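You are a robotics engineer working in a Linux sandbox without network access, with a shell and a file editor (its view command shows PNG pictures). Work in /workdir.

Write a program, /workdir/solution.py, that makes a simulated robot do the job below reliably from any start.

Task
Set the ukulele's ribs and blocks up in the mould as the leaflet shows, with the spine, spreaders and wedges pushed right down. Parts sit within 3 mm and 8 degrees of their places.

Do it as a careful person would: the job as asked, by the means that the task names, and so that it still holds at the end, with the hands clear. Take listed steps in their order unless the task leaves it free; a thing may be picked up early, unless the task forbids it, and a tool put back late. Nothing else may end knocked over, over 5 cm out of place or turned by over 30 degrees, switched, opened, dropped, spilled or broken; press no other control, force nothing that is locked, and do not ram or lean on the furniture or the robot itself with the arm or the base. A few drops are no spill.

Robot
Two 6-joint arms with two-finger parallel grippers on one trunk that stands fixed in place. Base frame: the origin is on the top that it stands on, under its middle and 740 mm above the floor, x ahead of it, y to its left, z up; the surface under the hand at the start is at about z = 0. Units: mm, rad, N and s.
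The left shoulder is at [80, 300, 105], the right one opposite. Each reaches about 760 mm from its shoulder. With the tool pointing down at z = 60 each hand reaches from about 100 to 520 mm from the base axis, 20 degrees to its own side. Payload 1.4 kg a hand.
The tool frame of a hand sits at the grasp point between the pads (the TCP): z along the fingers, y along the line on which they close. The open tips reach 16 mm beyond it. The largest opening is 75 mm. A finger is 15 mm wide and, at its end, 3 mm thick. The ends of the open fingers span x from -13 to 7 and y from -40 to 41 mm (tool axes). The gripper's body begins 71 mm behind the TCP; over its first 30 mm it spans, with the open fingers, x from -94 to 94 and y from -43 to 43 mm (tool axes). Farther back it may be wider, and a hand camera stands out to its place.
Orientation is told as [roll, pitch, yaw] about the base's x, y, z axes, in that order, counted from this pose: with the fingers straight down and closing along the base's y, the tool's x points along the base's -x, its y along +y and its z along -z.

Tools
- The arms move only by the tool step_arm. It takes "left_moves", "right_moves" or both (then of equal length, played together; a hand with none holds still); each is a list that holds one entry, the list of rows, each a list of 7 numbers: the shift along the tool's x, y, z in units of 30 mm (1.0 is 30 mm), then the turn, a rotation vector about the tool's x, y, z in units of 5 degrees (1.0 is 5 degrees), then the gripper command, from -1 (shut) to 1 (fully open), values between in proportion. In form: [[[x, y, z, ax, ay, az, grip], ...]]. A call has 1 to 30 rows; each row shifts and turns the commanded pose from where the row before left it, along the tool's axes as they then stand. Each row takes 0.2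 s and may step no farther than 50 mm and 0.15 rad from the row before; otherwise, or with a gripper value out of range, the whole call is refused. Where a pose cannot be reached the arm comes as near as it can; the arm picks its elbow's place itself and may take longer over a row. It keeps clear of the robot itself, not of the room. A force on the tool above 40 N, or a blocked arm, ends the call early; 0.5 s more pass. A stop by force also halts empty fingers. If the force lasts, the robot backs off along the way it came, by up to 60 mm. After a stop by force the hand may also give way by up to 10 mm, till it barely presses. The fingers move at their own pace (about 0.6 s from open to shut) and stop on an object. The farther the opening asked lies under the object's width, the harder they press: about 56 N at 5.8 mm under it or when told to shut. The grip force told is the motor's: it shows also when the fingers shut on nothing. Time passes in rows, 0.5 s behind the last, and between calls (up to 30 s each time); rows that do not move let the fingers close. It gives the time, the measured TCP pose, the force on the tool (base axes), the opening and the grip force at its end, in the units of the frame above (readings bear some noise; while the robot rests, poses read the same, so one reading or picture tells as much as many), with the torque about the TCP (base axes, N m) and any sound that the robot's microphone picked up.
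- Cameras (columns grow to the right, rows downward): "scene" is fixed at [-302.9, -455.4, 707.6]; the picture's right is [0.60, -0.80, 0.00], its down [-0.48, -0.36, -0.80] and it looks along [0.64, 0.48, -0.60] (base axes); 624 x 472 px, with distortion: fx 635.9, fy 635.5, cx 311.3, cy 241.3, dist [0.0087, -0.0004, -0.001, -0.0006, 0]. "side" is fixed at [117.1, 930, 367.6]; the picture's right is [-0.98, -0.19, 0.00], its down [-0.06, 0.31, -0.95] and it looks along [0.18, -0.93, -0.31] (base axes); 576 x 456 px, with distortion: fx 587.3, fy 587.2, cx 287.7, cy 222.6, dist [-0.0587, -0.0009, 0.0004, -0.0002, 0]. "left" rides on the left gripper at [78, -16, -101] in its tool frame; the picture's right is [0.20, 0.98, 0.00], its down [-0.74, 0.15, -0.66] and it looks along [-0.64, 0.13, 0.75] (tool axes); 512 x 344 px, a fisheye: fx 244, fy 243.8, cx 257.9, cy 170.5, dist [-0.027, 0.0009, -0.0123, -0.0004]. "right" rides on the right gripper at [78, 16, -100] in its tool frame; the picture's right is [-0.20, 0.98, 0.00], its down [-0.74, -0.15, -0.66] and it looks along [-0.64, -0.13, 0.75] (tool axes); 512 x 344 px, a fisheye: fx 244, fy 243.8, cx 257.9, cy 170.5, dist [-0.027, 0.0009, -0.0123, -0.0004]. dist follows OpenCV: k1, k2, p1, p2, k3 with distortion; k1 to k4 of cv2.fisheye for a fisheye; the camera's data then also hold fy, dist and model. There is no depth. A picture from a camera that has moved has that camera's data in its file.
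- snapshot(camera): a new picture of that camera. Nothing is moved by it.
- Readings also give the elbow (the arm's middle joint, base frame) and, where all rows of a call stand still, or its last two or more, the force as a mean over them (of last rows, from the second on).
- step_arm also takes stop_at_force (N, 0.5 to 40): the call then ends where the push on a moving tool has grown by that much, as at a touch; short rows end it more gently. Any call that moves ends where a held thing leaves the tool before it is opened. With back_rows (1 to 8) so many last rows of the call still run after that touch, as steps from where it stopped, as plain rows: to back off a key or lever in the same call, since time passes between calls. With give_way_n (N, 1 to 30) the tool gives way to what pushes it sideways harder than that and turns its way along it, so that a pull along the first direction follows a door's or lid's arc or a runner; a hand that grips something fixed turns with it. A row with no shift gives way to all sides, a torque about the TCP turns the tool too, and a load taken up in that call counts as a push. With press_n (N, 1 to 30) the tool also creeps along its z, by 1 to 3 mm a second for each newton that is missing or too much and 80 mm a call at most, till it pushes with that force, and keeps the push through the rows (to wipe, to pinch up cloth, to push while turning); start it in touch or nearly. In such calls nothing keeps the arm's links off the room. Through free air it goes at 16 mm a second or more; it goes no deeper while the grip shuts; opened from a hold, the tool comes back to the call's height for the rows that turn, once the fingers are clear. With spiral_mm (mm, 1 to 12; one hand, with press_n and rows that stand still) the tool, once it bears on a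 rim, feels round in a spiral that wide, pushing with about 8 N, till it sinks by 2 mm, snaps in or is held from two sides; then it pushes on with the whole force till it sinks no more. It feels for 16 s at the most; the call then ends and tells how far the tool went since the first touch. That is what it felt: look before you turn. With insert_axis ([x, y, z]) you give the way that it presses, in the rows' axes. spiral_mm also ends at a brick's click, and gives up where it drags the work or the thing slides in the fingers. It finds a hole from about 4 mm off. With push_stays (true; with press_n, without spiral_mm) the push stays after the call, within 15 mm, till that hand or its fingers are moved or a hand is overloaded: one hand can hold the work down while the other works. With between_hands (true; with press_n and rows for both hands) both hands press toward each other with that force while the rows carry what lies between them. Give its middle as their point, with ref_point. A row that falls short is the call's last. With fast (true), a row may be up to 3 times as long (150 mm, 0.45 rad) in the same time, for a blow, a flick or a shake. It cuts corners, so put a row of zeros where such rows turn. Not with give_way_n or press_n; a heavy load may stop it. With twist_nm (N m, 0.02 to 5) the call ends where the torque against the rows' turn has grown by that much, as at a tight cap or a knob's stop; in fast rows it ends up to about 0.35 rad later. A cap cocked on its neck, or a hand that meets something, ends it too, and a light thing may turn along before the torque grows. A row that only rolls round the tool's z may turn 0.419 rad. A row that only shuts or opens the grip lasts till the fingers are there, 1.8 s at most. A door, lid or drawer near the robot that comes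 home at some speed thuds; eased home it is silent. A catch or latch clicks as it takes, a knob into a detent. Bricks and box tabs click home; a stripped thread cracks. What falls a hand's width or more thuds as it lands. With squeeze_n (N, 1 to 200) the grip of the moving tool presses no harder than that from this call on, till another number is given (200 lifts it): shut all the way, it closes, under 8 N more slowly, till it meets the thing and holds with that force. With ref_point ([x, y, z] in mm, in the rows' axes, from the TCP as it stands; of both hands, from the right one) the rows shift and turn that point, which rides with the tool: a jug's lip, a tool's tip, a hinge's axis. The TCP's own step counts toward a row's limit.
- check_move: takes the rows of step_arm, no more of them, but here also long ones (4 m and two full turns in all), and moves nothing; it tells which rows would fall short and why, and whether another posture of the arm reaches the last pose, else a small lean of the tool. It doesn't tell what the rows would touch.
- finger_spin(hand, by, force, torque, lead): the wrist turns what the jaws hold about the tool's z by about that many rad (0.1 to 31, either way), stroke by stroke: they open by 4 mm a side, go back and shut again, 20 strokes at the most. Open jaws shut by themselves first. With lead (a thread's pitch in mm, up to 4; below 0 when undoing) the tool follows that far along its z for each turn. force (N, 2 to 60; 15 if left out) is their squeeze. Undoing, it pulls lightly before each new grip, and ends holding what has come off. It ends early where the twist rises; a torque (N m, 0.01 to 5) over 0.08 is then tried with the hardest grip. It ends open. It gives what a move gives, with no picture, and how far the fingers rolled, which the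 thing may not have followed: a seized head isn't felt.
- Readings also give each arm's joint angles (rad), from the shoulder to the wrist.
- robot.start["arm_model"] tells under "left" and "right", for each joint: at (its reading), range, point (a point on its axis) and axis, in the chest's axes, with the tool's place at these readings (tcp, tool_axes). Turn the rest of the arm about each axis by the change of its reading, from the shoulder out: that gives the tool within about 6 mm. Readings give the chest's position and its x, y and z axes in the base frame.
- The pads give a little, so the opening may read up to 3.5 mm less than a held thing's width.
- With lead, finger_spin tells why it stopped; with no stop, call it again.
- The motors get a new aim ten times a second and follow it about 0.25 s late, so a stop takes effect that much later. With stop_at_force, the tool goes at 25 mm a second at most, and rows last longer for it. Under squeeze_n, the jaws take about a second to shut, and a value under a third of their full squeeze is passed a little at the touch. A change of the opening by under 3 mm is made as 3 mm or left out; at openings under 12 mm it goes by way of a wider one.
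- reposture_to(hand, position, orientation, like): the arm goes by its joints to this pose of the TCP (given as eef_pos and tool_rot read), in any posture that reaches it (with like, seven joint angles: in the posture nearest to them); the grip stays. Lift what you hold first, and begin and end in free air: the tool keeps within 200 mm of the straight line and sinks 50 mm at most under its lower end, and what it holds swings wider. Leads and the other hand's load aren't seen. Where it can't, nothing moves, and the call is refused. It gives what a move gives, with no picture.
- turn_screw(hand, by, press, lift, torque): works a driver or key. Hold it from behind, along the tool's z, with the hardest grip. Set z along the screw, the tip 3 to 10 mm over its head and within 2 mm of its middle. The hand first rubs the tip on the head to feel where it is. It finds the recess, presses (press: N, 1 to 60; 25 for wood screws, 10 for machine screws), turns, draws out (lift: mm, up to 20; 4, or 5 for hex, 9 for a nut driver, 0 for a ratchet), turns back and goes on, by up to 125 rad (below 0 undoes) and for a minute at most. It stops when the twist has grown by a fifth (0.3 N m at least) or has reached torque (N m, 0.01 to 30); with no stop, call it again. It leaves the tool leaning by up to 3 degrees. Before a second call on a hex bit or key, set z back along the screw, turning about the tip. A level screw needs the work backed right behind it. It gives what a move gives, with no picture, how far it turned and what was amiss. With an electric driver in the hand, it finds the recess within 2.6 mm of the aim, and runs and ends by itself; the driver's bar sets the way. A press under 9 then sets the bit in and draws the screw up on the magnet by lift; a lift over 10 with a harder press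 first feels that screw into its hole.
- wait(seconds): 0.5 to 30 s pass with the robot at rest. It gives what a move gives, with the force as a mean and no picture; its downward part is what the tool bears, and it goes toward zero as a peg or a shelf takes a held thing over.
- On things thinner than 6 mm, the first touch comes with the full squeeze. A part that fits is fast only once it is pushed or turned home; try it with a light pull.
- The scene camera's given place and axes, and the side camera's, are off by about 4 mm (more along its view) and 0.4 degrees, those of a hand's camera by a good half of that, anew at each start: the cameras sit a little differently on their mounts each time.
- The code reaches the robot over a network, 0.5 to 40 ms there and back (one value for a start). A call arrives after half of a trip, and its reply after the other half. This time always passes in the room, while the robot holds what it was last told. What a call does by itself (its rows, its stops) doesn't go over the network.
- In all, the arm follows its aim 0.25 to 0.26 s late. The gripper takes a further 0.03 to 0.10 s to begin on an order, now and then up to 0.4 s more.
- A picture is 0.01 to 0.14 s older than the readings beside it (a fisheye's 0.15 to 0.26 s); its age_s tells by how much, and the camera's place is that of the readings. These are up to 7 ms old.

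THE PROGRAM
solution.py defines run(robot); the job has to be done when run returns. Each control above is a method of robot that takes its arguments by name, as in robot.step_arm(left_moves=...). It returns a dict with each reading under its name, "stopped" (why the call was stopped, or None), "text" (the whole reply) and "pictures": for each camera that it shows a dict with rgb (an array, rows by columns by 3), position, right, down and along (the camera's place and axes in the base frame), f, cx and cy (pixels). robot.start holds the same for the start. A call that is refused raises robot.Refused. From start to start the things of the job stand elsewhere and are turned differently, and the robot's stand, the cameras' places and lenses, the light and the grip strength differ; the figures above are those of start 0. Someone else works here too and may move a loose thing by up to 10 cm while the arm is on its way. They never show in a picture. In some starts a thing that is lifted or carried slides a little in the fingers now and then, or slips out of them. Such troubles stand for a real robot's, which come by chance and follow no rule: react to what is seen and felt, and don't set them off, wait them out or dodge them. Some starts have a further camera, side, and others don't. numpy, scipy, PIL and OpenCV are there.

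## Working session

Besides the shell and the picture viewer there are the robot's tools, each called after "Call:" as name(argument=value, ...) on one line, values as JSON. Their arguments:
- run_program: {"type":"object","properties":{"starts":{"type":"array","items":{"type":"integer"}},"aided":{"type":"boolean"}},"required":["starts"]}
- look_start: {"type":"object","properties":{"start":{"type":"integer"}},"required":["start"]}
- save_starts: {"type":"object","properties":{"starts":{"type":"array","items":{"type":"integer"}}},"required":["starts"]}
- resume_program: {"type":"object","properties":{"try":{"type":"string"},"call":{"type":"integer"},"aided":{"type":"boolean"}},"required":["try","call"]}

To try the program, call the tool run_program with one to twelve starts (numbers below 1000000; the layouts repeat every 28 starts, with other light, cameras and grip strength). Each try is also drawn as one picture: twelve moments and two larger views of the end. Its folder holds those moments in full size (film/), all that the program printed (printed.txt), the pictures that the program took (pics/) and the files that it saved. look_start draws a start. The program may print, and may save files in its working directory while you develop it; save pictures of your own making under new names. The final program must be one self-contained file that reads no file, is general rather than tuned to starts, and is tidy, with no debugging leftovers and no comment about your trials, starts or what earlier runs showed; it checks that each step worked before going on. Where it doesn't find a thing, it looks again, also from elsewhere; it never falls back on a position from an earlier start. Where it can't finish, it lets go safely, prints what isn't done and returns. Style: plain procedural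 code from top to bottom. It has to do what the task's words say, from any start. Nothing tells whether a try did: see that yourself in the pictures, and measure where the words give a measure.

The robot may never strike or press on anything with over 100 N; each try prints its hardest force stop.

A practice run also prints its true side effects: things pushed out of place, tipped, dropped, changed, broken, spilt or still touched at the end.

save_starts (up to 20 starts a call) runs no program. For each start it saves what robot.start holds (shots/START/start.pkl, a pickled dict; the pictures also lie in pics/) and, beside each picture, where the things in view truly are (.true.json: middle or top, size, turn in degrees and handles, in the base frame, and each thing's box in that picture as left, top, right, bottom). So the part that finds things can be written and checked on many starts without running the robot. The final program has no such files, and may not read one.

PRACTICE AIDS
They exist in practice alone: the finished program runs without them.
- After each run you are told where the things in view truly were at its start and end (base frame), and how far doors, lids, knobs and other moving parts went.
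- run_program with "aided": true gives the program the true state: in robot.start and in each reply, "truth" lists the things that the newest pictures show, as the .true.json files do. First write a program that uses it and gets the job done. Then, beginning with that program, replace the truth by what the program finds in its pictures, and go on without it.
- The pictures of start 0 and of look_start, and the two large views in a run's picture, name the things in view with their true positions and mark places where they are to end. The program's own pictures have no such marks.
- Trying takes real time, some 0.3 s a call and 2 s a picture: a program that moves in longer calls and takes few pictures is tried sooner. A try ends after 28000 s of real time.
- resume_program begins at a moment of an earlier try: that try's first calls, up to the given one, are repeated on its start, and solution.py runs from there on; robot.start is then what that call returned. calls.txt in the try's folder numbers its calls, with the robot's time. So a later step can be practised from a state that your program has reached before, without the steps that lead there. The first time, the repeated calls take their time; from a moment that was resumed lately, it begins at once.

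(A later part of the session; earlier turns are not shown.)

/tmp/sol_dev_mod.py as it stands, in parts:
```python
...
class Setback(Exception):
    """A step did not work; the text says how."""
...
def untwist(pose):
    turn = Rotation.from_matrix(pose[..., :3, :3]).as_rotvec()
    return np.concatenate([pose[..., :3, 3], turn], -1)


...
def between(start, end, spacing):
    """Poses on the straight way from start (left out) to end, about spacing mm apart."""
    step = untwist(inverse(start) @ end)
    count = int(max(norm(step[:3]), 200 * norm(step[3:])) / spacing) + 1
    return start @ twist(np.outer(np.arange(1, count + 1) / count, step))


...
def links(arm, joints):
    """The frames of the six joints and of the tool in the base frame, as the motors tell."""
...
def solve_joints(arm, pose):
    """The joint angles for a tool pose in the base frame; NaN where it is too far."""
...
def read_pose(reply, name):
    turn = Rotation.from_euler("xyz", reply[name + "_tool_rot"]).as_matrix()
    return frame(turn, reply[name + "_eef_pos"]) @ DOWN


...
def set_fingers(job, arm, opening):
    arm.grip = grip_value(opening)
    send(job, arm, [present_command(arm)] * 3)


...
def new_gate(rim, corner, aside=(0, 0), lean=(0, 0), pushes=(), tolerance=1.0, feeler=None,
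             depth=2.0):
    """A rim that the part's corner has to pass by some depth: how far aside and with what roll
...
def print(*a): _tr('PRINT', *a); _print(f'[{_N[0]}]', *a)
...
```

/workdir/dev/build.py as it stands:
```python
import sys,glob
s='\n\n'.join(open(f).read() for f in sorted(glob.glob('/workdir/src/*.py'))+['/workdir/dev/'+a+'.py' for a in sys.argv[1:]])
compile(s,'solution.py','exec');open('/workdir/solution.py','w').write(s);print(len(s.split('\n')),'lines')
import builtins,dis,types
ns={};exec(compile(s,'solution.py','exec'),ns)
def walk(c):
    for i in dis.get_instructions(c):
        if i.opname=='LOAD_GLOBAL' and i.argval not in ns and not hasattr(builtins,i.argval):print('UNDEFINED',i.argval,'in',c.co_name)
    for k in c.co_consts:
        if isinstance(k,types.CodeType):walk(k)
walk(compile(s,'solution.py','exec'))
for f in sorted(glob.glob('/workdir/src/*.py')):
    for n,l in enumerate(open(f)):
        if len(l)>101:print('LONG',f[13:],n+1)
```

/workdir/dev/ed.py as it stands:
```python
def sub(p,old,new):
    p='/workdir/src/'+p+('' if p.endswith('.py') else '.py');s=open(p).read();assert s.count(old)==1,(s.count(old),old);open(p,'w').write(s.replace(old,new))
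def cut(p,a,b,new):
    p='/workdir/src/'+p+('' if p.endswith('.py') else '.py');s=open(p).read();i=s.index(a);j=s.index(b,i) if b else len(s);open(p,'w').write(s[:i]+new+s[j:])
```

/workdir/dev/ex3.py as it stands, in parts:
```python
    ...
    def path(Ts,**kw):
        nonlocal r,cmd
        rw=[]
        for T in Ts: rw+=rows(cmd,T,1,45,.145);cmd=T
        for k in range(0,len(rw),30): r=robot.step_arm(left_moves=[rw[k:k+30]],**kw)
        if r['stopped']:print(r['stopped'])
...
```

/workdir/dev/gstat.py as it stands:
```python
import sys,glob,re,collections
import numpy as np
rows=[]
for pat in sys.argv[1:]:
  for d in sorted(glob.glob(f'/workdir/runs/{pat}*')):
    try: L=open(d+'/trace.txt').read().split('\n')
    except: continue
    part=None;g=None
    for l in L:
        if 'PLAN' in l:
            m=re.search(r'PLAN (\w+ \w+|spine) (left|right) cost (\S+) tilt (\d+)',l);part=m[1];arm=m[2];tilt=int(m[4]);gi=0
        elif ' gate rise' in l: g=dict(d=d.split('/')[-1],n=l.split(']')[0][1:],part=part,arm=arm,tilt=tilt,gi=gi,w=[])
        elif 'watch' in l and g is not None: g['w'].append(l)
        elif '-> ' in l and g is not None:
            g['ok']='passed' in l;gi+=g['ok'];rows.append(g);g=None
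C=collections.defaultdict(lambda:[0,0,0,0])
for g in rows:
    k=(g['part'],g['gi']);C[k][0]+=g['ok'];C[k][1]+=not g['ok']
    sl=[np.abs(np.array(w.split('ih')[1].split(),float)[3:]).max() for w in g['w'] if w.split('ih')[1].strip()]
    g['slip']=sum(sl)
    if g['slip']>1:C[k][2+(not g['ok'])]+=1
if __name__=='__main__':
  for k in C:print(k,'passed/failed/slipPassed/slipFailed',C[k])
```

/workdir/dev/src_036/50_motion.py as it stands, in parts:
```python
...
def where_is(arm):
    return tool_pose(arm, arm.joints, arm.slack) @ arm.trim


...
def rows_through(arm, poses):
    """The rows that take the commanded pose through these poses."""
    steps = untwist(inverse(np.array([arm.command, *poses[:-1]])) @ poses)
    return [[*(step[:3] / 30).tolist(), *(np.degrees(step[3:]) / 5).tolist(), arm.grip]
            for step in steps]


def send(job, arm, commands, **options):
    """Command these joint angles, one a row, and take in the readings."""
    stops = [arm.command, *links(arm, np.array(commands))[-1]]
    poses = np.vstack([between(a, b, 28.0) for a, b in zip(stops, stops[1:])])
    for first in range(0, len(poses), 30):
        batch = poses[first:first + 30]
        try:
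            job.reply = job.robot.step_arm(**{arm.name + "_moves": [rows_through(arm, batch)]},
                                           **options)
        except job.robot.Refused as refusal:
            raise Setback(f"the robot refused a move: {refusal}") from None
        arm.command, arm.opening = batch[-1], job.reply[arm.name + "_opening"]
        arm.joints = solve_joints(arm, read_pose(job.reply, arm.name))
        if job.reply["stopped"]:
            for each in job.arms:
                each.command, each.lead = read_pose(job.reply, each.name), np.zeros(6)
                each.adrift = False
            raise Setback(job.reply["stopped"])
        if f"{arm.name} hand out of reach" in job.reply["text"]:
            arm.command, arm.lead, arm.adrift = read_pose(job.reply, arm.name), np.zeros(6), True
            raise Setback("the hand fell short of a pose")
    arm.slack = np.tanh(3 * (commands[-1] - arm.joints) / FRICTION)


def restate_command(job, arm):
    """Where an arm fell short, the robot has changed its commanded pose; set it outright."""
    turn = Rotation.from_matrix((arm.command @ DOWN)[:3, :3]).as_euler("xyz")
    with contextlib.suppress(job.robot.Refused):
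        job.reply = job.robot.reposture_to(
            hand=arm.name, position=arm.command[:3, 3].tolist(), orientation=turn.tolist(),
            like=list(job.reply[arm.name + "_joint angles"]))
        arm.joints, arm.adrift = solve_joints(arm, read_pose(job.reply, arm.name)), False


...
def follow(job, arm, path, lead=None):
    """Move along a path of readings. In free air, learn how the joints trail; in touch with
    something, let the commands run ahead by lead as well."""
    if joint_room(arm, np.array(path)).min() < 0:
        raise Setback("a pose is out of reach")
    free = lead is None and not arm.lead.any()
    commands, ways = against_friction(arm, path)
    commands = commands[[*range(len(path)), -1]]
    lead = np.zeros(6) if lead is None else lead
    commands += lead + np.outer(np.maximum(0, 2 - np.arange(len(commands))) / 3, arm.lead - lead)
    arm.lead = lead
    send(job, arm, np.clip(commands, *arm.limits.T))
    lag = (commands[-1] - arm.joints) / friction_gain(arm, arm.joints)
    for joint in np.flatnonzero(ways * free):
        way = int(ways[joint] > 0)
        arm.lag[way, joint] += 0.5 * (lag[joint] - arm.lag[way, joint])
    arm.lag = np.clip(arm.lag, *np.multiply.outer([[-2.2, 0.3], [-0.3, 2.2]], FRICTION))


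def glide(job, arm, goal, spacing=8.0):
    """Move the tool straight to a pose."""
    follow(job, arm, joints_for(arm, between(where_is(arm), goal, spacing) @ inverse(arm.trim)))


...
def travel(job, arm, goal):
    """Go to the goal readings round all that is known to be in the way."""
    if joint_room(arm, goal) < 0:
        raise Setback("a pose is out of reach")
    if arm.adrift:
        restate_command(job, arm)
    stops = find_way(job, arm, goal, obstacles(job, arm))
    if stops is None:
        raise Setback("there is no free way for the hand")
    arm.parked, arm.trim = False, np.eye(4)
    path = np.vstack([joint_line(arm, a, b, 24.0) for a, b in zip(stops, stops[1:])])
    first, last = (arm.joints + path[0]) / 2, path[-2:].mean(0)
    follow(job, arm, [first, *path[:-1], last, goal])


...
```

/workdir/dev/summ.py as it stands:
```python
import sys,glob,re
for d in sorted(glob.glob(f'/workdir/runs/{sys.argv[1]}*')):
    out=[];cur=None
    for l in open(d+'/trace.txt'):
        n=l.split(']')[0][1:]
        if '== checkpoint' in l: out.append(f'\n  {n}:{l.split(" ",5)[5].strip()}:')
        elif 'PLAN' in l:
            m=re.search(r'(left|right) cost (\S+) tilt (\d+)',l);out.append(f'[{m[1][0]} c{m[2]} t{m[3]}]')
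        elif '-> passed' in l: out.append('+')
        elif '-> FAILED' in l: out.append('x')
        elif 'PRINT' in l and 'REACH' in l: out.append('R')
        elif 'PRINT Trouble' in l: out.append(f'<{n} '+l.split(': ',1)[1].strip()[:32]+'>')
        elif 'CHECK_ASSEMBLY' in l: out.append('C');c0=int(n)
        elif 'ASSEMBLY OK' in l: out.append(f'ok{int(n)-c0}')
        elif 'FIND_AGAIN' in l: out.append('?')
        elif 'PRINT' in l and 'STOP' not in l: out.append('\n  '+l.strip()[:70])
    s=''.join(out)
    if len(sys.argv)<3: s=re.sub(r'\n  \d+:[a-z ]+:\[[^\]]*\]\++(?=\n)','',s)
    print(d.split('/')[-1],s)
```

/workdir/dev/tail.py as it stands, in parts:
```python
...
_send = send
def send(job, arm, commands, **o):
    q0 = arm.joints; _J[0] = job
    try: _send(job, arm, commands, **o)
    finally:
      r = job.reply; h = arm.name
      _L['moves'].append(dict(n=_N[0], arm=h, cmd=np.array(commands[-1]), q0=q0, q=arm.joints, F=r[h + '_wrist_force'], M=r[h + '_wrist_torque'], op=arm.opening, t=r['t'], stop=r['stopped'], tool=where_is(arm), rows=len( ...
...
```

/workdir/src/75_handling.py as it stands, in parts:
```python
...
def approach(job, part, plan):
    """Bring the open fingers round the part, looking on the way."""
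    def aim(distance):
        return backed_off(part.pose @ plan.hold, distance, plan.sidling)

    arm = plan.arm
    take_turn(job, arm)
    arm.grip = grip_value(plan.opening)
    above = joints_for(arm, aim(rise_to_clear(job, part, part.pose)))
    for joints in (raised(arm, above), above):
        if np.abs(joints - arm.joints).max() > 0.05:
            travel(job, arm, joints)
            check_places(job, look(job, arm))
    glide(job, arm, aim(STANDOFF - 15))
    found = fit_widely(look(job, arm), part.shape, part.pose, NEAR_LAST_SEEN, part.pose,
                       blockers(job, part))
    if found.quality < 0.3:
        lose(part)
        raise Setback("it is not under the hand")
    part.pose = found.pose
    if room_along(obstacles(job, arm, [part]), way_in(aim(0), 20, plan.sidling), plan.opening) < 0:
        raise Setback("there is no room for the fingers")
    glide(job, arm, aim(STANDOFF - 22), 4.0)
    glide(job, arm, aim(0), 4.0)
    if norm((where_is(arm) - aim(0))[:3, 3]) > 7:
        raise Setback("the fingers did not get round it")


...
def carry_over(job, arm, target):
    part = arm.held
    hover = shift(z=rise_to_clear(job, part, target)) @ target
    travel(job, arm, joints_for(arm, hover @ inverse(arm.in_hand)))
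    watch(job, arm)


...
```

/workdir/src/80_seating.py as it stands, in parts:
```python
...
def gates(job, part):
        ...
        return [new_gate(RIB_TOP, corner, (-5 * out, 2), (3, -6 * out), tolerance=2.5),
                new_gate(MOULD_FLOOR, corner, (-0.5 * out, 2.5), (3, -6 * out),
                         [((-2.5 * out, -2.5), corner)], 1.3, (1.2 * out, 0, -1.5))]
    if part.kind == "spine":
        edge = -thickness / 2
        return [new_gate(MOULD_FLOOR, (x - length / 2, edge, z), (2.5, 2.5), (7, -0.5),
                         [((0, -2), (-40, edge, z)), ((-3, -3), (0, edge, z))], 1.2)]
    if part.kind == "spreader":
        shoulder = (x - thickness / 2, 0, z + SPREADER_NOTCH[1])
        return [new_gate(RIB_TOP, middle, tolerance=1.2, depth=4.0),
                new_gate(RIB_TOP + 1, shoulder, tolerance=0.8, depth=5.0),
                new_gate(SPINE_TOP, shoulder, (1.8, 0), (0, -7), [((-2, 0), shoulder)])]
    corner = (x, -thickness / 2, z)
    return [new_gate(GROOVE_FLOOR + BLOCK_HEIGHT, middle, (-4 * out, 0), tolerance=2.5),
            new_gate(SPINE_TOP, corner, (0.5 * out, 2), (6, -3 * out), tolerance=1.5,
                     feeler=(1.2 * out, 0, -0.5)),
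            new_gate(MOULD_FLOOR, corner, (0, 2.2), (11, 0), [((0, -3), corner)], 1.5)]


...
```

```bash
cd /workdir; cat > /tmp/q.py <<'E'
import pickle, numpy as np, glob, sys
sys.path.insert(0,'/tmp')
import sol_dev_mod as S
np.set_printoptions(precision=3, suppress=True, linewidth=220)
job=pickle.load(open(glob.glob('/workdir/runs/038_start101/ck_0101*')[0],'rb'))[0]
a=job.arms[0]
L=pickle.load(open('/workdir/runs/038_start101/log.pkl','rb'))
def six(T):
    v=S.untwist(T@S.DOWN); return np.r_[v[:3],S.Rotation.from_rotvec(v[3:]).as_euler('xyz')]
for m in L['moves']:
    if 128<m['n']<140: print(m['n'],m['rows'],'cmd',six(S.links(a,m['cmd'])[-1]),'q',six(S.links(a,m['q'])[-1]),np.round(m['F']),m['t'])
E
python3 /tmp/q.py
cat > solution.py <<'E'
import numpy as np
def run(robot):
    def show(tag, r):
        print(tag, r['t'], r['left_eef_pos'], r['left_tool_rot'], r['left_wrist_force'], r['left_opening'], [l for l in r['text'].split('\n') if 'reach' in l or 'command' in l])
    r = robot.step_arm(left_moves=[[[0, 0, 0, 0, 0, 0, -0.68]] * 3]); show('open', r)
    r = robot.step_arm(left_moves=[[[0, 0, 0, 0, 0, 0, -0.68]] * 3]); show('still', r)
    r = robot.step_arm(left_moves=[[[0, 0, 0, 0, 0, 0, -0.68]] * 3]); show('still', r)
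    r = robot.reposture_to(hand='left', position=list(r['left_eef_pos']), orientation=list(r['left_tool_rot']), like=list(r['left_joint angles'])); show('restate', r)
    r = robot.step_arm(left_moves=[[[0, 0, 0, 0, 0, 0, -0.68]] * 3]); show('still', r)
    r = robot.step_arm(left_moves=[[[0, 0, -0.2, 0, 0, 0, -0.68]] * 10]); show('up 60', r)
E
```

```text
129 13 cmd [314.122  34.9    57.282   0.032   0.265  -2.835] q [319.9    30.6    78.2     0.066   0.29   -2.836] [-0. -1. 10.] 262.9
130 5 cmd [324.351  -6.404  84.953   0.24    0.251  -2.865] q [322.2    28.9    80.6     0.093   0.29   -2.84 ] [-1.  1.  5.] 264.4
131 5 cmd [313.916  43.002  63.649  -0.002   0.286  -2.843] q [319.7    30.8    78.9     0.08    0.291  -2.831] [1. 0. 4.] 266.1
133 3 cmd [313.916  43.002  63.649  -0.002   0.286  -2.843] q [320.8    30.5    80.2     0.084   0.295  -2.829] [-1.  1. -1.] 267.9
134 8 cmd [321.497  29.338 140.665   0.125   0.304  -2.817] q [314.1    43.6   109.7     0.092   0.298  -2.826] [-0. -0. -2.] 270.0
137 52 cmd [355.118 437.574  89.996  -0.004   0.268   1.476] q [359.1   441.2    96.3    -0.031   0.222   1.449] [ 0. -1.  1.] 282.9
139 11 cmd [363.772 445.519  49.251  -0.064   0.223   1.418] q [364.5   446.2    59.4    -0.063   0.201   1.426] [ 1. -1.  2.] 285.9
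```

Call:
resume_program(try="038_start101", call=132)

```text
start 101: the program ran to its end; ended at 274 s after 6 calls; force stops 0; side effects: none; picture: runs/041_start101/film.png
truly, at the start (base frame, mm): bent mahogany rib middle [360.0, -60.0, 28.0], turned -90.0 degrees; bent mahogany rib middle [360.0, 300.0, 28.0], turned 90.0 degrees; wide neck block middle [372.0, -96.0, 36.0], turned -109.0 degrees; narrow tail block middle [313.0, 399.0, 36.0], turned -1.0 degrees; notched spine middle [439.0, -179.0, 20.0], turned -5.0 degrees; long spreader middle [489.0, 396.0, 24.0], turned -3.0 degrees; short spreader middle [103.0, -63.0, 24.0], turned 152.0 degrees; medium spreader middle [209.0, 388.0, 24.0], turned -16.0 degrees; walnut wedge middle [425.0, -32.0, 48.0], turned 0.0 degrees; walnut wedge middle [425.0, 272.0, 48.0], turned 0.0 degrees; brass thumb nut middle [278.0, 458.0, 5.0], turned -90.0 degrees; brass saddle middle [328.0, 456.0, 7.0], turned -90.0 degrees; brass thumb nut middle [278.0, 507.0, 5.0], turned -90.0 degrees; brass saddle middle [328.0, 504.0, 7.0], turned -90.0 degrees; brass thumb nut middle [278.0, 556.0, 5.0], turned -90.0 degrees; brass saddle middle [328.0, 552.0, 7.0], turned -90.0 degrees
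truly, at the end (base frame, mm): 
open 267.5 [320.9, 30.5, 80.1] [0.084, 0.295, -2.829] [-0.4, 1.8, 0.0] 12.2 ["left hand out of reach, approached as far as the arm can: row 1 (row 1: the arm can't take that pose from this posture; short by 0.0 mm and 0.087 rad)"]
still 268.7 [320.9, 30.5, 80.1] [0.084, 0.295, -2.829] [-0.7, 0.8, -0.9] 12.2 []
still 269.8 [320.9, 30.4, 80.1] [0.084, 0.295, -2.829] [-0.4, 1.5, -0.6] 12.2 []
restate 270.6 [321.2, 30.7, 80.3] [0.085, 0.295, -2.829] [-0.1, 0.3, -0.7] 12.2 []
still 271.7 [321.2, 30.7, 80.3] [0.085, 0.295, -2.829] [0.5, 0.9, 0.3] 12.2 []
up 60 274.2 [304.0, 30.0, 123.1] [0.054, 0.285, -2.848] [0.6, 0.0, -3.0] 12.2 []
```

```bash
cd /workdir; cp /tmp/sol_dev.py solution.py; python3 dev/gstat.py 032 035 036; cut -c1-150 runs/039_start97/trace.txt | head -130
```

```text
('left rib', 0) passed/failed/slipPassed/slipFailed [23, 1, 0, 0]
('right rib', 0) passed/failed/slipPassed/slipFailed [28, 0, 0, 0]
('right rib', 1) passed/failed/slipPassed/slipFailed [28, 16, 8, 6]
('neck block', 0) passed/failed/slipPassed/slipFailed [22, 0, 0, 0]
('neck block', 1) passed/failed/slipPassed/slipFailed [22, 0, 1, 0]
('tail block', 0) passed/failed/slipPassed/slipFailed [23, 0, 0, 0]
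('tail block', 1) passed/failed/slipPassed/slipFailed [21, 15, 1, 1]
('spine', 0) passed/failed/slipPassed/slipFailed [21, 2, 2, 1]
('long spreader', 0) passed/failed/slipPassed/slipFailed [21, 1, 2, 0]
('long spreader', 1) passed/failed/slipPassed/slipFailed [21, 0, 0, 0]
('long spreader', 2) passed/failed/slipPassed/slipFailed [21, 0, 2, 0]
('short spreader', 0) passed/failed/slipPassed/slipFailed [21, 1, 1, 0]
('short spreader', 1) passed/failed/slipPassed/slipFailed [21, 10, 0, 0]
('short spreader', 2) passed/failed/slipPassed/slipFailed [21, 0, 0, 0]
('medium spreader', 0) passed/failed/slipPassed/slipFailed [22, 0, 0, 0]
('medium spreader', 1) passed/failed/slipPassed/slipFailed [21, 15, 0, 1]
('medium spreader', 2) passed/failed/slipPassed/slipFailed [21, 1, 0, 0]
('neck wedge', 0) passed/failed/slipPassed/slipFailed [21, 1, 0, 0]
('neck wedge', 1) passed/failed/slipPassed/slipFailed [21, 4, 1, 0]
('neck wedge', 2) passed/failed/slipPassed/slipFailed [21, 2, 0, 1]
('tail wedge', 0) passed/failed/slipPassed/slipFailed [21, 0, 0, 0]
('tail wedge', 1) passed/failed/slipPassed/slipFailed [21, 7, 0, 0]
('tail wedge', 2) passed/failed/slipPassed/slipFailed [21, 6, 0, 0]
('tail wedge', 3) passed/failed/slipPassed/slipFailed [1, 0, 0, 0]
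[299] == checkpoint t 525.6 short spreader
[299] PLAN short spreader left cost 2.3 tilt 8 tcp [-31.3   0.   36.2] open 36 w 16.0 src [-199. -269. -104.] tgt [ 22.   0.  14. -90.]
[311]    watch -222.3 -271.4  31.8   0.3   0.4 -15.1 q0.00/0 FREE op15.2 [-2  6 -2] ih 
[311] TAKEN short spreader off plan  -0.3   0.1   2.5   0.0  -0.3  -0.3 op 15.2
[313]    watch   1.0   0.3  66.6   0.0  -0.6   0.2 q0.56/1321 op15.2 [ 0 -1  1] ih 
[313]   gate rise 54.8 aside [0. 0.]
[315]    watch  -0.8   1.1  58.1   0.3   0.3  -0.2 q0.55/1307 op15.2 [0 0 1] ih 
[317]    watch   1.0  -1.1  48.8  -0.2  -0.0   0.1 q0.56/1292 op15.2 [ 6 -2  1] ih 
[317]   -> passed
[317]   gate rise 38.3 aside [0. 0.]
[319]    watch   0.3  -0.9  42.7  -0.4  -0.1   0.3 q0.55/1281 op15.2 [ 5 -2  2] ih 
[321]    watch   0.2  -0.9  42.5  -0.4  -0.1   0.3 q0.54/1283 op15.2 [-1 -1  2] ih 
[323]    watch   0.2  -0.8  41.9  -0.3  -0.0  -0.1 q0.54/1281 op15.2 [-6  0  0] ih 
[325]    watch   1.3  -1.1  38.0  -0.5  -0.2   0.5 q0.56/1266 op15.2 [ 2 -3 11] ih 
[325]   -> FAILED
[326]   gate rise 38.3 aside [0.  1.2]
[328]    watch   0.4  -0.7  44.8  -0.4  -0.5  -0.1 q0.54/1284 op15.2 [-4  0 -1] ih 
[330]    watch   0.4  -0.8  43.7  -0.4  -0.4  -0.4 q0.53/1284 op15.2 [-5 -1 -1] ih 
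[332]    watch   0.5  -0.7  41.7  -0.2  -0.1  -0.5 q0.53/1279 op15.2 [-4  0 -2] ih 
[334]    watch   0.6  -0.6  41.8  -0.3  -0.1  -0.3 q0.52/1280 op15.2 [ 4 -5  1] ih 
[336]    watch   1.6  -1.0  38.5  -0.7  -1.0   0.6 q0.55/1265 op15.2 [-1 -4 12] ih 
[336]   -> FAILED
[337]   gate rise 38.3 aside [ 0.  -1.2]
[339]    watch  -0.2  -0.6  34.7   0.3   0.7  -0.4 q0.52/1263 op15.2 [-5  2 -3] ih 
[341]    watch  -1.7   0.4  43.3   0.3   0.2  -0.4 q0.50/1282 op15.2 [ 1  0 -2] ih 
[343]    watch  -3.1  -0.8  37.2   0.4   0.3   0.3 q0.54/1281 op15.2 [1 1 5] ih 
[345]    watch  -3.5  -0.6  38.3   0.2   1.1   0.0 q0.55/1280 op15.2 [-6  1 -2] ih 
[347]    watch  -2.3  -0.9  37.9  -0.5  -0.6  -0.1 q0.54/1277 op15.2 [ 3 -4  4] ih 
[347]   -> FAILED
[348]   gate rise 38.3 aside [1.2 1.2]
[350]    watch   0.6  -0.0  41.2  -0.3   0.2  -0.2 q0.50/1271 FREE op15.2 [-5  0 -1] ih 
[352]    watch   0.5   0.0  39.9  -0.5   0.5  -0.3 q0.50/1271 op15.2 [-4  0 -2] ih 
[354]    watch   1.2   0.5  41.8  -0.1   0.2  -0.1 q0.50/1272 op15.2 [ 0 -1 -3] ih 
[356]    watch   5.8  -0.6  32.3   0.0  -1.1   0.1 q0.55/1247 op15.2 [ 5 -2  1] ih 
[356]   -> passed
[356]   gate rise 17.3 aside [1.8 0. ]
[358]    watch   3.4  -0.5  18.4   0.4  -6.8   0.1 q0.54/1137 op15.2 [ 5 -3  0] ih 
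[360]    watch   2.7  -0.5  21.4  -0.1  -6.6   0.0 q0.54/1149 op15.2 [ 0 -1 -4] ih 
[362]    watch   2.6  -0.6  21.9  -0.1  -6.5  -0.1 q0.55/1151 op15.2 [ 2 -2  0] ih 
[364]    watch   4.8  -0.6  22.2  -0.1  -7.0  -0.0 q0.54/1152 op15.2 [ 3 -4  0] ih 
[366]    watch   6.5  -0.6  16.8  -0.1  -7.5   0.0 q0.55/1106 op15.2 [-1 -2  8] ih 
[370]    watch  -1.1  -0.3   1.7   0.3   1.4  -0.2 q0.55/979 op15.2 [-4  1 -2] ih 
[370]   -> passed
[374]    watch  -0.5  -0.4   0.1  -0.5  -0.2  -0.5 q0.54/961 op15.2 [ 2 -3  2] ih 
[377] LETGO q0.76/79  22.0   0.2  14.0  -0.3  -0.4 -90.4
[377]   check short spreader q0.76/79  -0.5   0.2  -0.4  -0.4  -0.1  -0.4
[377] SEATED short spreader  -0.5   0.2   0.0   0.0   0.0  -0.4 t 609.4
```

```bash
cd /workdir; grep -h -i "trouble\|STOP\|SOUND" runs/0[23]*/printed.txt | sed 's/^\[[0-9]*\] *//' | cut -c1-110 | sed 's/\[[0-9]*\]//' | sort | uniq -c | sort -rn | head -40; grep -i -l "slipped\|left the\|leaves" runs/*/printed.txt
```

```text
      8 Trouble with the medium spreader: it does not go into its place.
      7 Trouble with the tail block: no hand can take it and reach its place.
      7 Trouble with the short spreader: it does not go into its place.
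      6 Trouble with the tail block: it does not go into its place.
      6 Trouble with the short spreader: it does not go right down.
      6 Trouble with the right rib: it does not go right down.
      6 Trouble while setting the right rib: the right rib was not found.
      4 Trouble with the neck wedge: it does not go into its place.
      4 Trouble with the long spreader: the long spreader was not found.
      3 Trouble with the tail wedge: it does not go into its place.
      3     stops = find_way(job, arm, goal, obstacles(job, arm))
      2 ['stopped', 'text', 'left hand would fall short', 'pictures']
      2 Trouble with the tail block: the fingers did not close on it as they should.
      2 Trouble with the tail block: a pose is out of reach.
      2 Trouble with the right rib: the right rib was not where it had been.
      2 Trouble with the long spreader: the fingers did not close on it as they should.
      2 Stopping: the tail block could not be set in its place.
      2 Stopping: the short spreader could not be set in its place.
      2 Stopping: the right rib could not be set in its place.
      2     put_down(job, arm, stopovers(job, arm.held))
      1 short ["left hand out of reach, approached as far as the arm can: row 9 (row 9: the arm would meet the robot's
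      1 pre ["left joints allow a turn about the tool's z of: [3.491, -0.873]"] ['stopped', 'text', 't', "left joints 
      1 back ["left joints allow a turn about the tool's z of: [3.491, -0.873]"] ['stopped', 'text', 't', "left joints
      1 Trouble with the tail block: stopped in row 11 (left hand): the arm was blocked (arm near the robot's body); t
      1 Trouble with the short spreader: the medium spreader was not where it had been.
      1 Trouble with the short spreader: it did not stay in its place.
      1 Trouble with the right rib: the fingers did not get round it.
      1 Trouble with the neck wedge: the fingers did not close on it as they should.
      1 Trouble with the medium spreader: the hand fell short of a pose.
      1 Trouble with the long spreader: stopped in row 5 (left hand): the held thing left the tool; the commanded pose
      1 Trouble with the long spreader: it does not go into its place.
      1 Trouble while setting the right rib: the hand fell short of a pose.
      1 Trouble while setting the right rib: the fingers did not get round it.
      1 Stopping: there is no free way for the hand.
      1 Stopping: the medium spreader could not be set in its place.
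      1 Stopping: the long spreader could not be set in its place.
      1  STOP stopped in row 5 (left hand): the held thing left the tool; the commanded pose is now the measured 
      1  STOP stopped in row 11 (left hand): the arm was blocked (arm near the robot's body); the commanded pose 
runs/016_start2/printed.txt
runs/017_start2/printed.txt
runs/029_start56/printed.txt
```

```bash
cd /workdir; python3 dev/summ.py 036 all | cut -c1-420; python3 dev/summ.py 035 all | cut -c1-420
```

```text
036_start100 
  53:left rib:[l c1.8 t0]+
  89:right rib:[r c2.7 t16]++
  129:neck block:[l c3.0 t24]++
  163:tail block:[l c3.7 t0]<178 a pose is out of reach.><180 a pose is out of reach.>[l c2.0 t0]++
  224:spine:[r c4.6 t32]+
  257:long spreader:[l c2.2 t8]+++
  304:short spreader:[l c4.2 t16]+++
  351:medium spreader:[l c2.5 t8]+xxxxxx<440 it does not go into its place.>[l c2.5 t8]+++
  504:neck wedge:[l c3.2 t28]+++
  545:tail wedge:[l c3.5 t16]+xxxxxx<613 it does not go into its place.>+xxxxx++
  [685] PRINT All parts are in their places.
036_start101 
  61:left rib:[l c1.8 t0]+
  92:right rib:[l c3.3 t16]++<125 it does not go right down.>[l c2.1 t8]+xx+<197 it does not go right down.>[l c2.4 t0]+xx+<260 it does not go right down.>[l c1.8 t0]+xxxx+<351 it does not go right down.>[l c2.6 t8]+xx+<413 it does not go right down.>[l c4.3 t16]<434 the fingers did not get round it>[l c4.0 t16]+x+<487 it does not go right down.>
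  [488] PRINT Stopping: the right rib could not be set in its place.
  [499] PRINT Not done: right rib, neck block, tail block, spine, long s
036_start103 
  52:left rib:[l c2.2 t8]+
  84:right rib:[r c2.2 t8]++
  125:neck block:[r c3.3 t28]++
  162:tail block:[r c2.3 t0]++
  195:spine:[r c3.4 t8][r c1.2 t8]+
  258:long spreader:[l c2.4 t8]+++
  302:short spreader:[r c5.4 t16][r c2.5 t8]+xxxx++
  421:medium spreader:[l c4.4 t32]+++
  468:neck wedge:[r c3.2 t28]+++
  523:tail wedge:[l c3.8 t28]+++
  [563] PRINT All parts are in their places.
036_start104 
  54:left rib:[l c1.8 t0]+
  90:right rib:[r c2.7 t16]+x+
  141:neck block:[l c3.0 t24]++
  179:tail block:[l c1.9 t0]+x+
  223:spine:[r c3.6 t16][l c1.2 t8]+
  283:long spreader:[l c2.2 t8]+++
  326:short spreader:[l c2.9 t16]+xx++
  379:medium spreader:[l c3.7 t0]+++
  423:neck wedge:[l c3.6 t36]+++
  462:tail wedge:[l c3.3 t8]+++
  [498] PRINT All parts are in their places.
036_start105 
  51:left rib:[l c1.8 t0]+
  81:right rib:[r c2.6 t16]+x+
  126:neck block:[l c3.0 t24]++
  162:tail block:[l c1.9 t0]++
  197:spine:[r c3.3 t0][l c1.2 t8]+
  256:long spreader:[l c2.0 t0]+++
  301:short spreader:[r c4.9 t0][l c2.3 t8]+++
  412:medium spreader:[l c3.2 t0]+xx++
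  484:neck wedge:[l c3.0 t24]+x+x+
  541:tail wedge:[r c4.3 t32]+++
  [583] PRINT All parts are in their places.
036_start106 
  53:left rib:[l c2.1 t0]+
  85:right rib:[r c2.6 t16]++
  127:neck block:[l c3.1 t24]++
  163:tail block:[l c2.0 t0]+x+
  213:spine:[r c2.9 t24]+
  250:long spreader:[l c2.2 t8]+++
  296:short spreader:[r c3.5 t32]x+++
  354:medium spreader:[l c3.6 t24]+++
  405:neck wedge:[l c4.0 t40]+++
  448:tail wedge:[l c3.6 t24]+++
  [484] PRINT All parts are in their places.
036_start107 
  52:left rib:[l c1.8 t0]+
  85:right rib:[r c2.6 t16]++
  125:neck block:[l c3.0 t24]++
  159:tail block:[l c2.1 t0]++
  196:spine:[r c3.3 t0][l c1.2 t8]+
  252:long spreader:[l c2.5 t16]+++
  289:short spreader:[r c3.2 t28]+++
  347:medium spreader:[l c2.7 t8]+++
  403:neck wedge:[l c3.0 t24]+++
  444:tail wedge:[r c4.0 t32]+++
  [484] PRINT All parts are in their places.
036_start95 
  53:left rib:[l c1.8 t0]+
  84:right rib:[r c3.2 t24]++
  118:neck block:[l c3.0 t16]++
  152:tail block:[l c1.9 t0]++
  186:spine:[r c3.2 t0][l c1.1 t0]+
  243:long spreader:[l c2.2 t8]+++
  283:short spreader:[r c6.0 t36]+++
  342:medium spreader:[l c2.4 t8]+++
  393:neck wedge:[l c3.2 t24]+++
  436:tail wedge:[l c3.1 t8]+++
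  [476] PRINT All parts are in their places.
036_start96 
  58:left rib:[l c2.2 t8]+
  87:right rib:[r c2.6 t16]++
  125:neck block:[l c3.2 t24]++
  161:tail block:[l c3.8 t16]++
  210:spine:[r c3.3 t0][l c1.2 t8]+
  268:long spreader:[l c2.2 t8]+++
  321:short spreader:[l c2.7 t16]+++
  364:medium spreader:[l c3.7 t24]+xxx++
  454:neck wedge:[l c3.2 t28]+++
  493:tail wedge:[r c4.0 t32]+++
  [541] PRINT All parts are in their places.
036_start97 
  52:left rib:[l c1.8 t0]+
  83:right rib:[r c2.8 t16]++
  125:neck block:[l c3.3 t24]++
  161:tail block:[r c5.3 t32]++
  202:spine:[r c4.6 t32]+
  238:long spreader:[l c2.2 t8]x+++
  299:short spreader:[l c2.3 t8]+xx++
  354:medium spreader:[l c3.7 t8]+++
  408:neck wedge:[l c3.0 t24]+x++
  460:tail wedge:[l c4.0 t32]+++
  [508] PRINT All parts are in their places.
036_start98 
  55:left rib:[l c1.8 t0]+
  86:right rib:[r c2.6 t16]++
  129:neck block:[l c2.8 t16]++
  165:tail block:[l c1.9 t0]++
  199:spine:[r c3.3 t8][l c1.1 t0]+
  256:long spreader:[l c2.0 t0]+++
  299:short spreader:[r c3.5 t32]+++
  351:medium spreader:[l c2.4 t8]+++
  395:neck wedge:[l c2.6 t16]+x+x+
  450:tail wedge:[l c3.8 t24]+++
  [488] PRINT All parts are in their places.
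036_start99 
  52:left rib:[l c1.8 t0]+
  83:right rib:[r c2.2 t8]++
  123:neck block:[r c3.4 t28]++
  154:tail block:[l c2.1 t0]++
  191:spine:[r c1.2 t8]+
  227:long spreader:[l c2.0 t0]+++
  274:short spreader:[r c5.9 t16]?<297 the medium spreader was not wher>[r c6.4 t8][l c2.3 t8]+x++
  378:medium spreader:[l c4.2 t8]R<408 the hand fell short of a pose.>[l c4.2 t8]++x+
  464:neck wedge:[l c3.0 t24]+x++
  508:tail wedge:[l c3.7 t8]+++
  [547] PRINT All parts are in their places.
035_start102 
  56:left rib:[l c1.8 t0]+
  86:right rib:[r c2.4 t8]++
  128:neck block:[l c3.2 t24]++
  167:tail block:[l c9.8 t28][l c1.7 t0]++
  341:spine:[r c1.8 t16]+
  378:long spreader:[l c2.2 t8]+++
  423:short spreader:[r c2.7 t16]+++
  468:medium spreader:[l c3.5 t0]+x++
  525:neck wedge:[l c3.0 t24]+++
  570:tail wedge:[r c3.9 t32]+x++
  [622] PRINT All parts are in their places.
035_start116 
  54:left rib:[l c1.8 t0]+
  88:right rib:[r c2.2 t8]?<100 the right rib was not where it h>[r c2.2 t8]++
  141:neck block:[l c3.1 t24]++
  182:tail block:[l c2.2 t0]++
  219:spine:[r c3.3 t0][r c1.2 t8]+
  275:long spreader:[l c2.4 t8]+++
  322:short spreader:[r c3.3 t16]+++
  386:medium spreader:[l c2.8 t16]+x++
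  450:neck wedge:[l c2.9 t24]+++
  485:tail wedge:[r c3.6 t24]++x+
  [542] PRINT All parts are in their places.
035_start119 
  52:left rib:[l c1.9 t0]+
  82:right rib:[r c2.9 t16]?<93 the right rib was not where it h>[r c2.9 t16]++
  128:neck block:[l c3.0 t24]++
  162:tail block:[l c10.2 t24]+xxxxxx<346 it does not go into its place.>[l c1.9 t0]++
  389:spine:[r c4.7 t32]+
  422:long spreader:[l c1.9 t0]+++
  471:short spreader:[l c2.8 t16]+++
  513:medium spreader:[l c2.7 t16]+x++
  569:neck wedge:[l c3.0 t24]+++
  604:tail wedge:[l c4.1 t32]+++
  [642] PRINT All parts are in their places.
035_start92 
  53:left rib:[l c3.2 t16]+
  85:right rib:[r c2.2 t8]++
  124:neck block:[r c3.2 t24]++
  159:tail block:[r c3.5 t24]++
  192:spine:[r c3.3 t0][r c1.2 t8]+
  243:long spreader:[l c2.9 t24]+++
  289:short spreader:[r c2.9 t8]+++
  338:medium spreader:[r c3.1 t16]+++
  381:neck wedge:[r c3.1 t28]+++
  424:tail wedge:[r c3.5 t16]+++
  [460] PRINT All parts are in their places.
035_start93 
  51:left rib:[l c1.8 t0]+
  88:right rib:[r c2.7 t16]+xxx+
  176:neck block:[l c2.9 t16]++
  215:tail block:[l c10.8 t28]+xxxxxx<444 it does not go into its place.>[l c3.3 t16]++
  491:spine:[l c3.9 t28]+
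  525:long spreader:[l c2.2 t8]+++
  566:short spreader:[l c4.3 t16]+++
  616:medium spreader:[l c2.4 t8]+++
  666:neck wedge:[l c3.0 t28]+++
  708:tail wedge:[l c3.3 t16]+++
  [744] PRINT All parts are in their places.
035_start94 
  54:left rib:[l c2.7 t16]x+
  101:right rib:[r c1.8 t0]++
  140:neck block:[r c2.8 t16]++
  174:tail block:[r c2.3 t0]++
  205:spine:[r c3.3 t8][r c1.1 t0]x+
  274:long spreader:[l c2.5 t16]+++
  326:short spreader:[r c2.4 t8]+++
  377:medium spreader:[r c2.4 t8]+++
  428:neck wedge:[r c3.0 t24]+++
  469:tail wedge:[r c3.1 t8]+++
  [509] PRINT All parts are in their places.
```

```bash
cd /workdir/dev; cat > /tmp/e1.py <<'E'
from ed import *
cut('50_motion', 'def send(', 'def restate_command', '''def send(job, arm, commands):
    """Command these joint angles, one a row, take in the readings, and say if all was in reach."""
    stops = [arm.command, *links(arm, np.array(commands))[-1]]
    poses = np.vstack([between(a, b, 28.0) for a, b in zip(stops, stops[1:])])
    for first in range(0, len(poses), 30):
        batch = poses[first:first + 30]
        try:
            job.reply = job.robot.step_arm(**{arm.name + "_moves": [rows_through(arm, batch)]})
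        except job.robot.Refused as refusal:
            raise Setback(f"the robot refused a move: {refusal}") from None
        arm.command, arm.opening = batch[-1], job.reply[arm.name + "_opening"]
        arm.joints = solve_joints(arm, read_pose(job.reply, arm.name))
        if job.reply["stopped"]:
            for each in job.arms:
                each.command, each.lead = read_pose(job.reply, each.name), np.zeros(6)
                each.adrift = False
            raise Setback(job.reply["stopped"])
        if f"{arm.name} hand out of reach" in job.reply["text"]:
            arm.command, arm.lead, arm.adrift = read_pose(job.reply, arm.name), np.zeros(6), True
            return False
    arm.slack = np.tanh(3 * (commands[-1] - arm.joints) / FRICTION)
    return True


''')
sub('50_motion', '''        raise Setback("a pose is out of reach")
    free = lead''', '''        raise Setback("a pose is out of reach")
    if arm.adrift:
        restate_command(job, arm)
    free = lead''')
sub('50_motion', '''    send(job, arm, np.clip(commands, *arm.limits.T))
''', '''    if not send(job, arm, np.clip(commands, *arm.limits.T)):
        raise Setback("the hand fell short of a pose")
''')
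sub('50_motion', '''    if arm.adrift:
        restate_command(job, arm)
    stops = find_way''', '''    stops = find_way''')
sub('75_handling', '''    part = arm.held
    set_fingers(job, arm, arm.opening + 9)
    arm.held = None
''', '''    part, arm.held = arm.held, None
    set_fingers(job, arm, arm.opening + 9)
''')
sub('75_handling', '''    glide(job, arm, aim(0), 4.0)
    if norm((where_is(arm) - aim(0))[:3, 3]) > 7:
        raise Setback("the fingers did not get round it")
''', '''    for tolerance in (4, 7):
        glide(job, arm, aim(0), 4.0)
        if norm((where_is(arm) - aim(0))[:3, 3]) < tolerance:
            return
    raise Setback("the fingers did not get round it")
''')
sub('80_seating', '''        shoulder = (x - thickness / 2, 0, z + SPREADER_NOTCH[1])
        return [new_gate(RIB_TOP, middle, tolerance=1.2, depth=4.0),
                new_gate(RIB_TOP + 1, shoulder, tolerance=0.8, depth=5.0),
                new_gate(SPINE_TOP, shoulder, (1.8, 0), (0, -7), [((-2, 0), shoulder)])]
''', '''        bar = z + SPREADER_NOTCH[1]
        end, edge = (x, -length / 2, bar), (x - thickness / 2, 0, bar)
        return [new_gate(RIB_TOP, middle, tolerance=1.2, depth=4.0),
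                new_gate(RIB_TOP, end, (0, 1.0), (np.degrees(7 / length), 0), [((0, -2), end)], 2.0,
                         (0, 1.2, -0.5)),
                new_gate(SPINE_TOP, edge, (1.8, 0), (0, -7), [((-2, 0), edge)], 1.3)]
''')
E
PYTHONPATH=.:$PYTHONPATH python3 /tmp/e1.py; cd ..; sed -i 's/^def send(job, arm, commands, \*\*o):/def send(job, arm, commands):/; s/    try: _send(job, arm, commands, \*\*o)/    try: return _send(job, arm, commands)/' dev/tail.py; cat dev/resume.txt; python3 dev/build.py tail full; grep -n "def follow" -A22 src/50_motion.py
```

```text
036_start97 299 1
036_start103 302 1
036_start100 351 9
036_start101 92 1
036_start99 274 1
035_start93 88 1
036_start104 90 1
036_start105 81 1
2168 lines
106:def follow(job, arm, path, lead=None):
107-    """Move along a path of readings. In free air, learn how the joints trail; in touch with
108-    something, let the commands run ahead by lead as well."""
109-    if joint_room(arm, np.array(path)).min() < 0:
110-        raise Setback("a pose is out of reach")
111-    if arm.adrift:
112-        restate_command(job, arm)
113-    free = lead is None and not arm.lead.any()
114-    commands, ways = against_friction(arm, path)
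115-    commands = commands[[*range(len(path)), -1]]
116-    lead = np.zeros(6) if lead is None else lead
117-    commands += lead + np.outer(np.maximum(0, 2 - np.arange(len(commands))) / 3, arm.lead - lead)
118-    arm.lead = lead
119-    if not send(job, arm, np.clip(commands, *arm.limits.T)):
120-        raise Setback("the hand fell short of a pose")
121-    lag = (commands[-1] - arm.joints) / friction_gain(arm, arm.joints)
122-    for joint in np.flatnonzero(ways * free):
123-        way = int(ways[joint] > 0)
124-        arm.lag[way, joint] += 0.5 * (lag[joint] - arm.lag[way, joint])
125-    arm.lag = np.clip(arm.lag, *np.multiply.outer([[-2.2, 0.3], [-0.3, 2.2]], FRICTION))
126-
127-
128-def glide(job, arm, goal, spacing=8.0):
```

Call:
resume_program(try="036_start97", call=299)

```text
start 97: the program ran to its end; ended at 592 s after 51 calls; force stops 0; side effects: none; picture: runs/042_start97/film.png
truly, at the start (base frame, mm): bent mahogany rib middle [349.0, -63.0, 28.0], turned -89.0 degrees; bent mahogany rib middle [360.0, 300.0, 28.0], turned 90.0 degrees; wide neck block middle [343.0, -34.0, 36.0], turned -79.0 degrees; narrow tail block middle [161.0, 228.0, 36.0], turned -127.0 degrees; notched spine middle [502.0, -151.0, 20.0], turned -1.0 degrees; long spreader middle [444.0, 401.0, 24.0], turned 20.0 degrees; short spreader middle [160.0, -149.0, 24.0], turned -104.0 degrees; medium spreader middle [154.0, 409.0, 24.0], turned 36.0 degrees; walnut wedge middle [425.0, -32.0, 48.0], turned 0.0 degrees; walnut wedge middle [425.0, 272.0, 48.0], turned 0.0 degrees; black jack socket middle [328.0, -435.0, 11.0], turned -90.0 degrees; brass saddle middle [328.0, 456.0, 7.0], turned -90.0 degrees; blue tone potentiometer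 middle [259.0, -435.0, 18.0], turned -90.0 degrees; brass thumb nut middle [278.0, 458.0, 5.0], turned -90.0 degrees; brass saddle middle [328.0, 504.0, 7.0], turned -90.0 degrees; leaflet middle [632.0, 166.0, 133.0], turned -90.0 degrees
truly, at the end (base frame, mm): bent mahogany rib middle [360.0, 79.0, 43.0], turned -90.0 degrees; bent mahogany rib middle [360.0, 161.0, 43.0], turned 90.0 degrees; wide neck block middle [466.0, 119.0, 46.0], turned -90.0 degrees; narrow tail block middle [253.0, 120.0, 46.0], turned 89.0 degrees; notched spine middle [358.0, 121.0, 30.0], turned 0.0 degrees; long spreader middle [300.0, 120.0, 39.0], turned -90.0 degrees; short spreader middle [382.0, 121.0, 39.0], turned -91.0 degrees; medium spreader middle [154.0, 409.0, 24.0], turned 36.0 degrees; walnut wedge middle [425.0, -32.0, 48.0], turned 0.0 degrees; walnut wedge middle [425.0, 272.0, 48.0], turned 0.0 degrees; large volume potentiometer middle [119.0, -435.0, 18.0], turned -90.0 degrees; large volume potentiometer middle [189.0, -435.0, 18.0], turned -90.0 degrees; blue tone potentiometer middle [259.0, -435.0, 18.0], turned -90.0 degrees; tapered control panel middle [120.0, -600.0, 11.0], turned -90.0 degrees; leaflet middle [632.0, 166.0, 133.0], turned -90.0 degrees; black jack socket middle [328.0, -435.0, 11.0], turned -90.0 degrees
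calls 350 cpu 12 t 591.8
```

Call:
resume_program(try="036_start100", call=351)

```text
start 100: the program ran to its end; ended at 754 s after 130 calls; force stops 0; side effects: none; picture: runs/043_start100/film.png
truly, at the start (base frame, mm): bent mahogany rib middle [361.0, -94.0, 28.0], turned -97.0 degrees; bent mahogany rib middle [360.0, 300.0, 28.0], turned 90.0 degrees; wide neck block middle [387.0, -37.0, 36.0], turned -79.0 degrees; narrow tail block middle [139.0, 179.0, 36.0], turned 7.0 degrees; notched spine middle [429.0, -207.0, 20.0], turned 0.0 degrees; long spreader middle [440.0, 394.0, 24.0], turned 0.0 degrees; short spreader middle [133.0, -171.0, 24.0], turned 165.0 degrees; medium spreader middle [248.0, 394.0, 24.0], turned -1.0 degrees; walnut wedge middle [425.0, -32.0, 48.0], turned 0.0 degrees; walnut wedge middle [425.0, 272.0, 48.0], turned 0.0 degrees; black jack socket middle [328.0, -435.0, 11.0], turned -90.0 degrees; brass saddle middle [328.0, 456.0, 7.0], turned -90.0 degrees; blue tone potentiometer middle [259.0, -435.0, 18.0], turned -90.0 degrees; brass thumb nut middle [278.0, 458.0, 5.0], turned -90.0 degrees; brass saddle middle [328.0, 504.0, 7.0], turned -90.0 degrees; brass thumb nut middle [278.0, 507.0, 5.0], turned -90.0 degrees
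truly, at the end (base frame, mm): bent mahogany rib middle [359.0, 80.0, 43.0], turned -90.0 degrees; bent mahogany rib middle [359.0, 160.0, 43.0], turned 90.0 degrees; wide neck block middle [466.0, 120.0, 46.0], turned -90.0 degrees; notched spine middle [360.0, 120.0, 30.0], turned 0.0 degrees; long spreader middle [300.0, 120.0, 39.0], turned -89.0 degrees; short spreader middle [382.0, 120.0, 39.0], turned 90.0 degrees; medium spreader middle [428.0, 120.0, 39.0], turned -90.0 degrees; walnut wedge middle [451.0, 121.0, 54.0], turned 0.0 degrees; walnut wedge middle [268.0, 119.0, 54.0], turned 0.0 degrees; large volume potentiometer middle [119.0, -435.0, 18.0], turned -90.0 degrees; large volume potentiometer middle [189.0, -435.0, 18.0], turned -90.0 degrees; blue tone potentiometer middle [259.0, -435.0, 18.0], turned -90.0 degrees; white spacer collar middle [227.0, 548.0, 4.0], turned -90.0 degrees; brass thumb nut middle [278.0, 458.0, 5.0], turned -90.0 degrees; tapered control panel middle [120.0, -600.0, 11.0], turned -90.0 degrees; brass thumb nut middle [278.0, 507.0, 5.0], turned -90.0 degrees
[481] All parts are in their places.
calls 481 cpu 14 t 754.2
```

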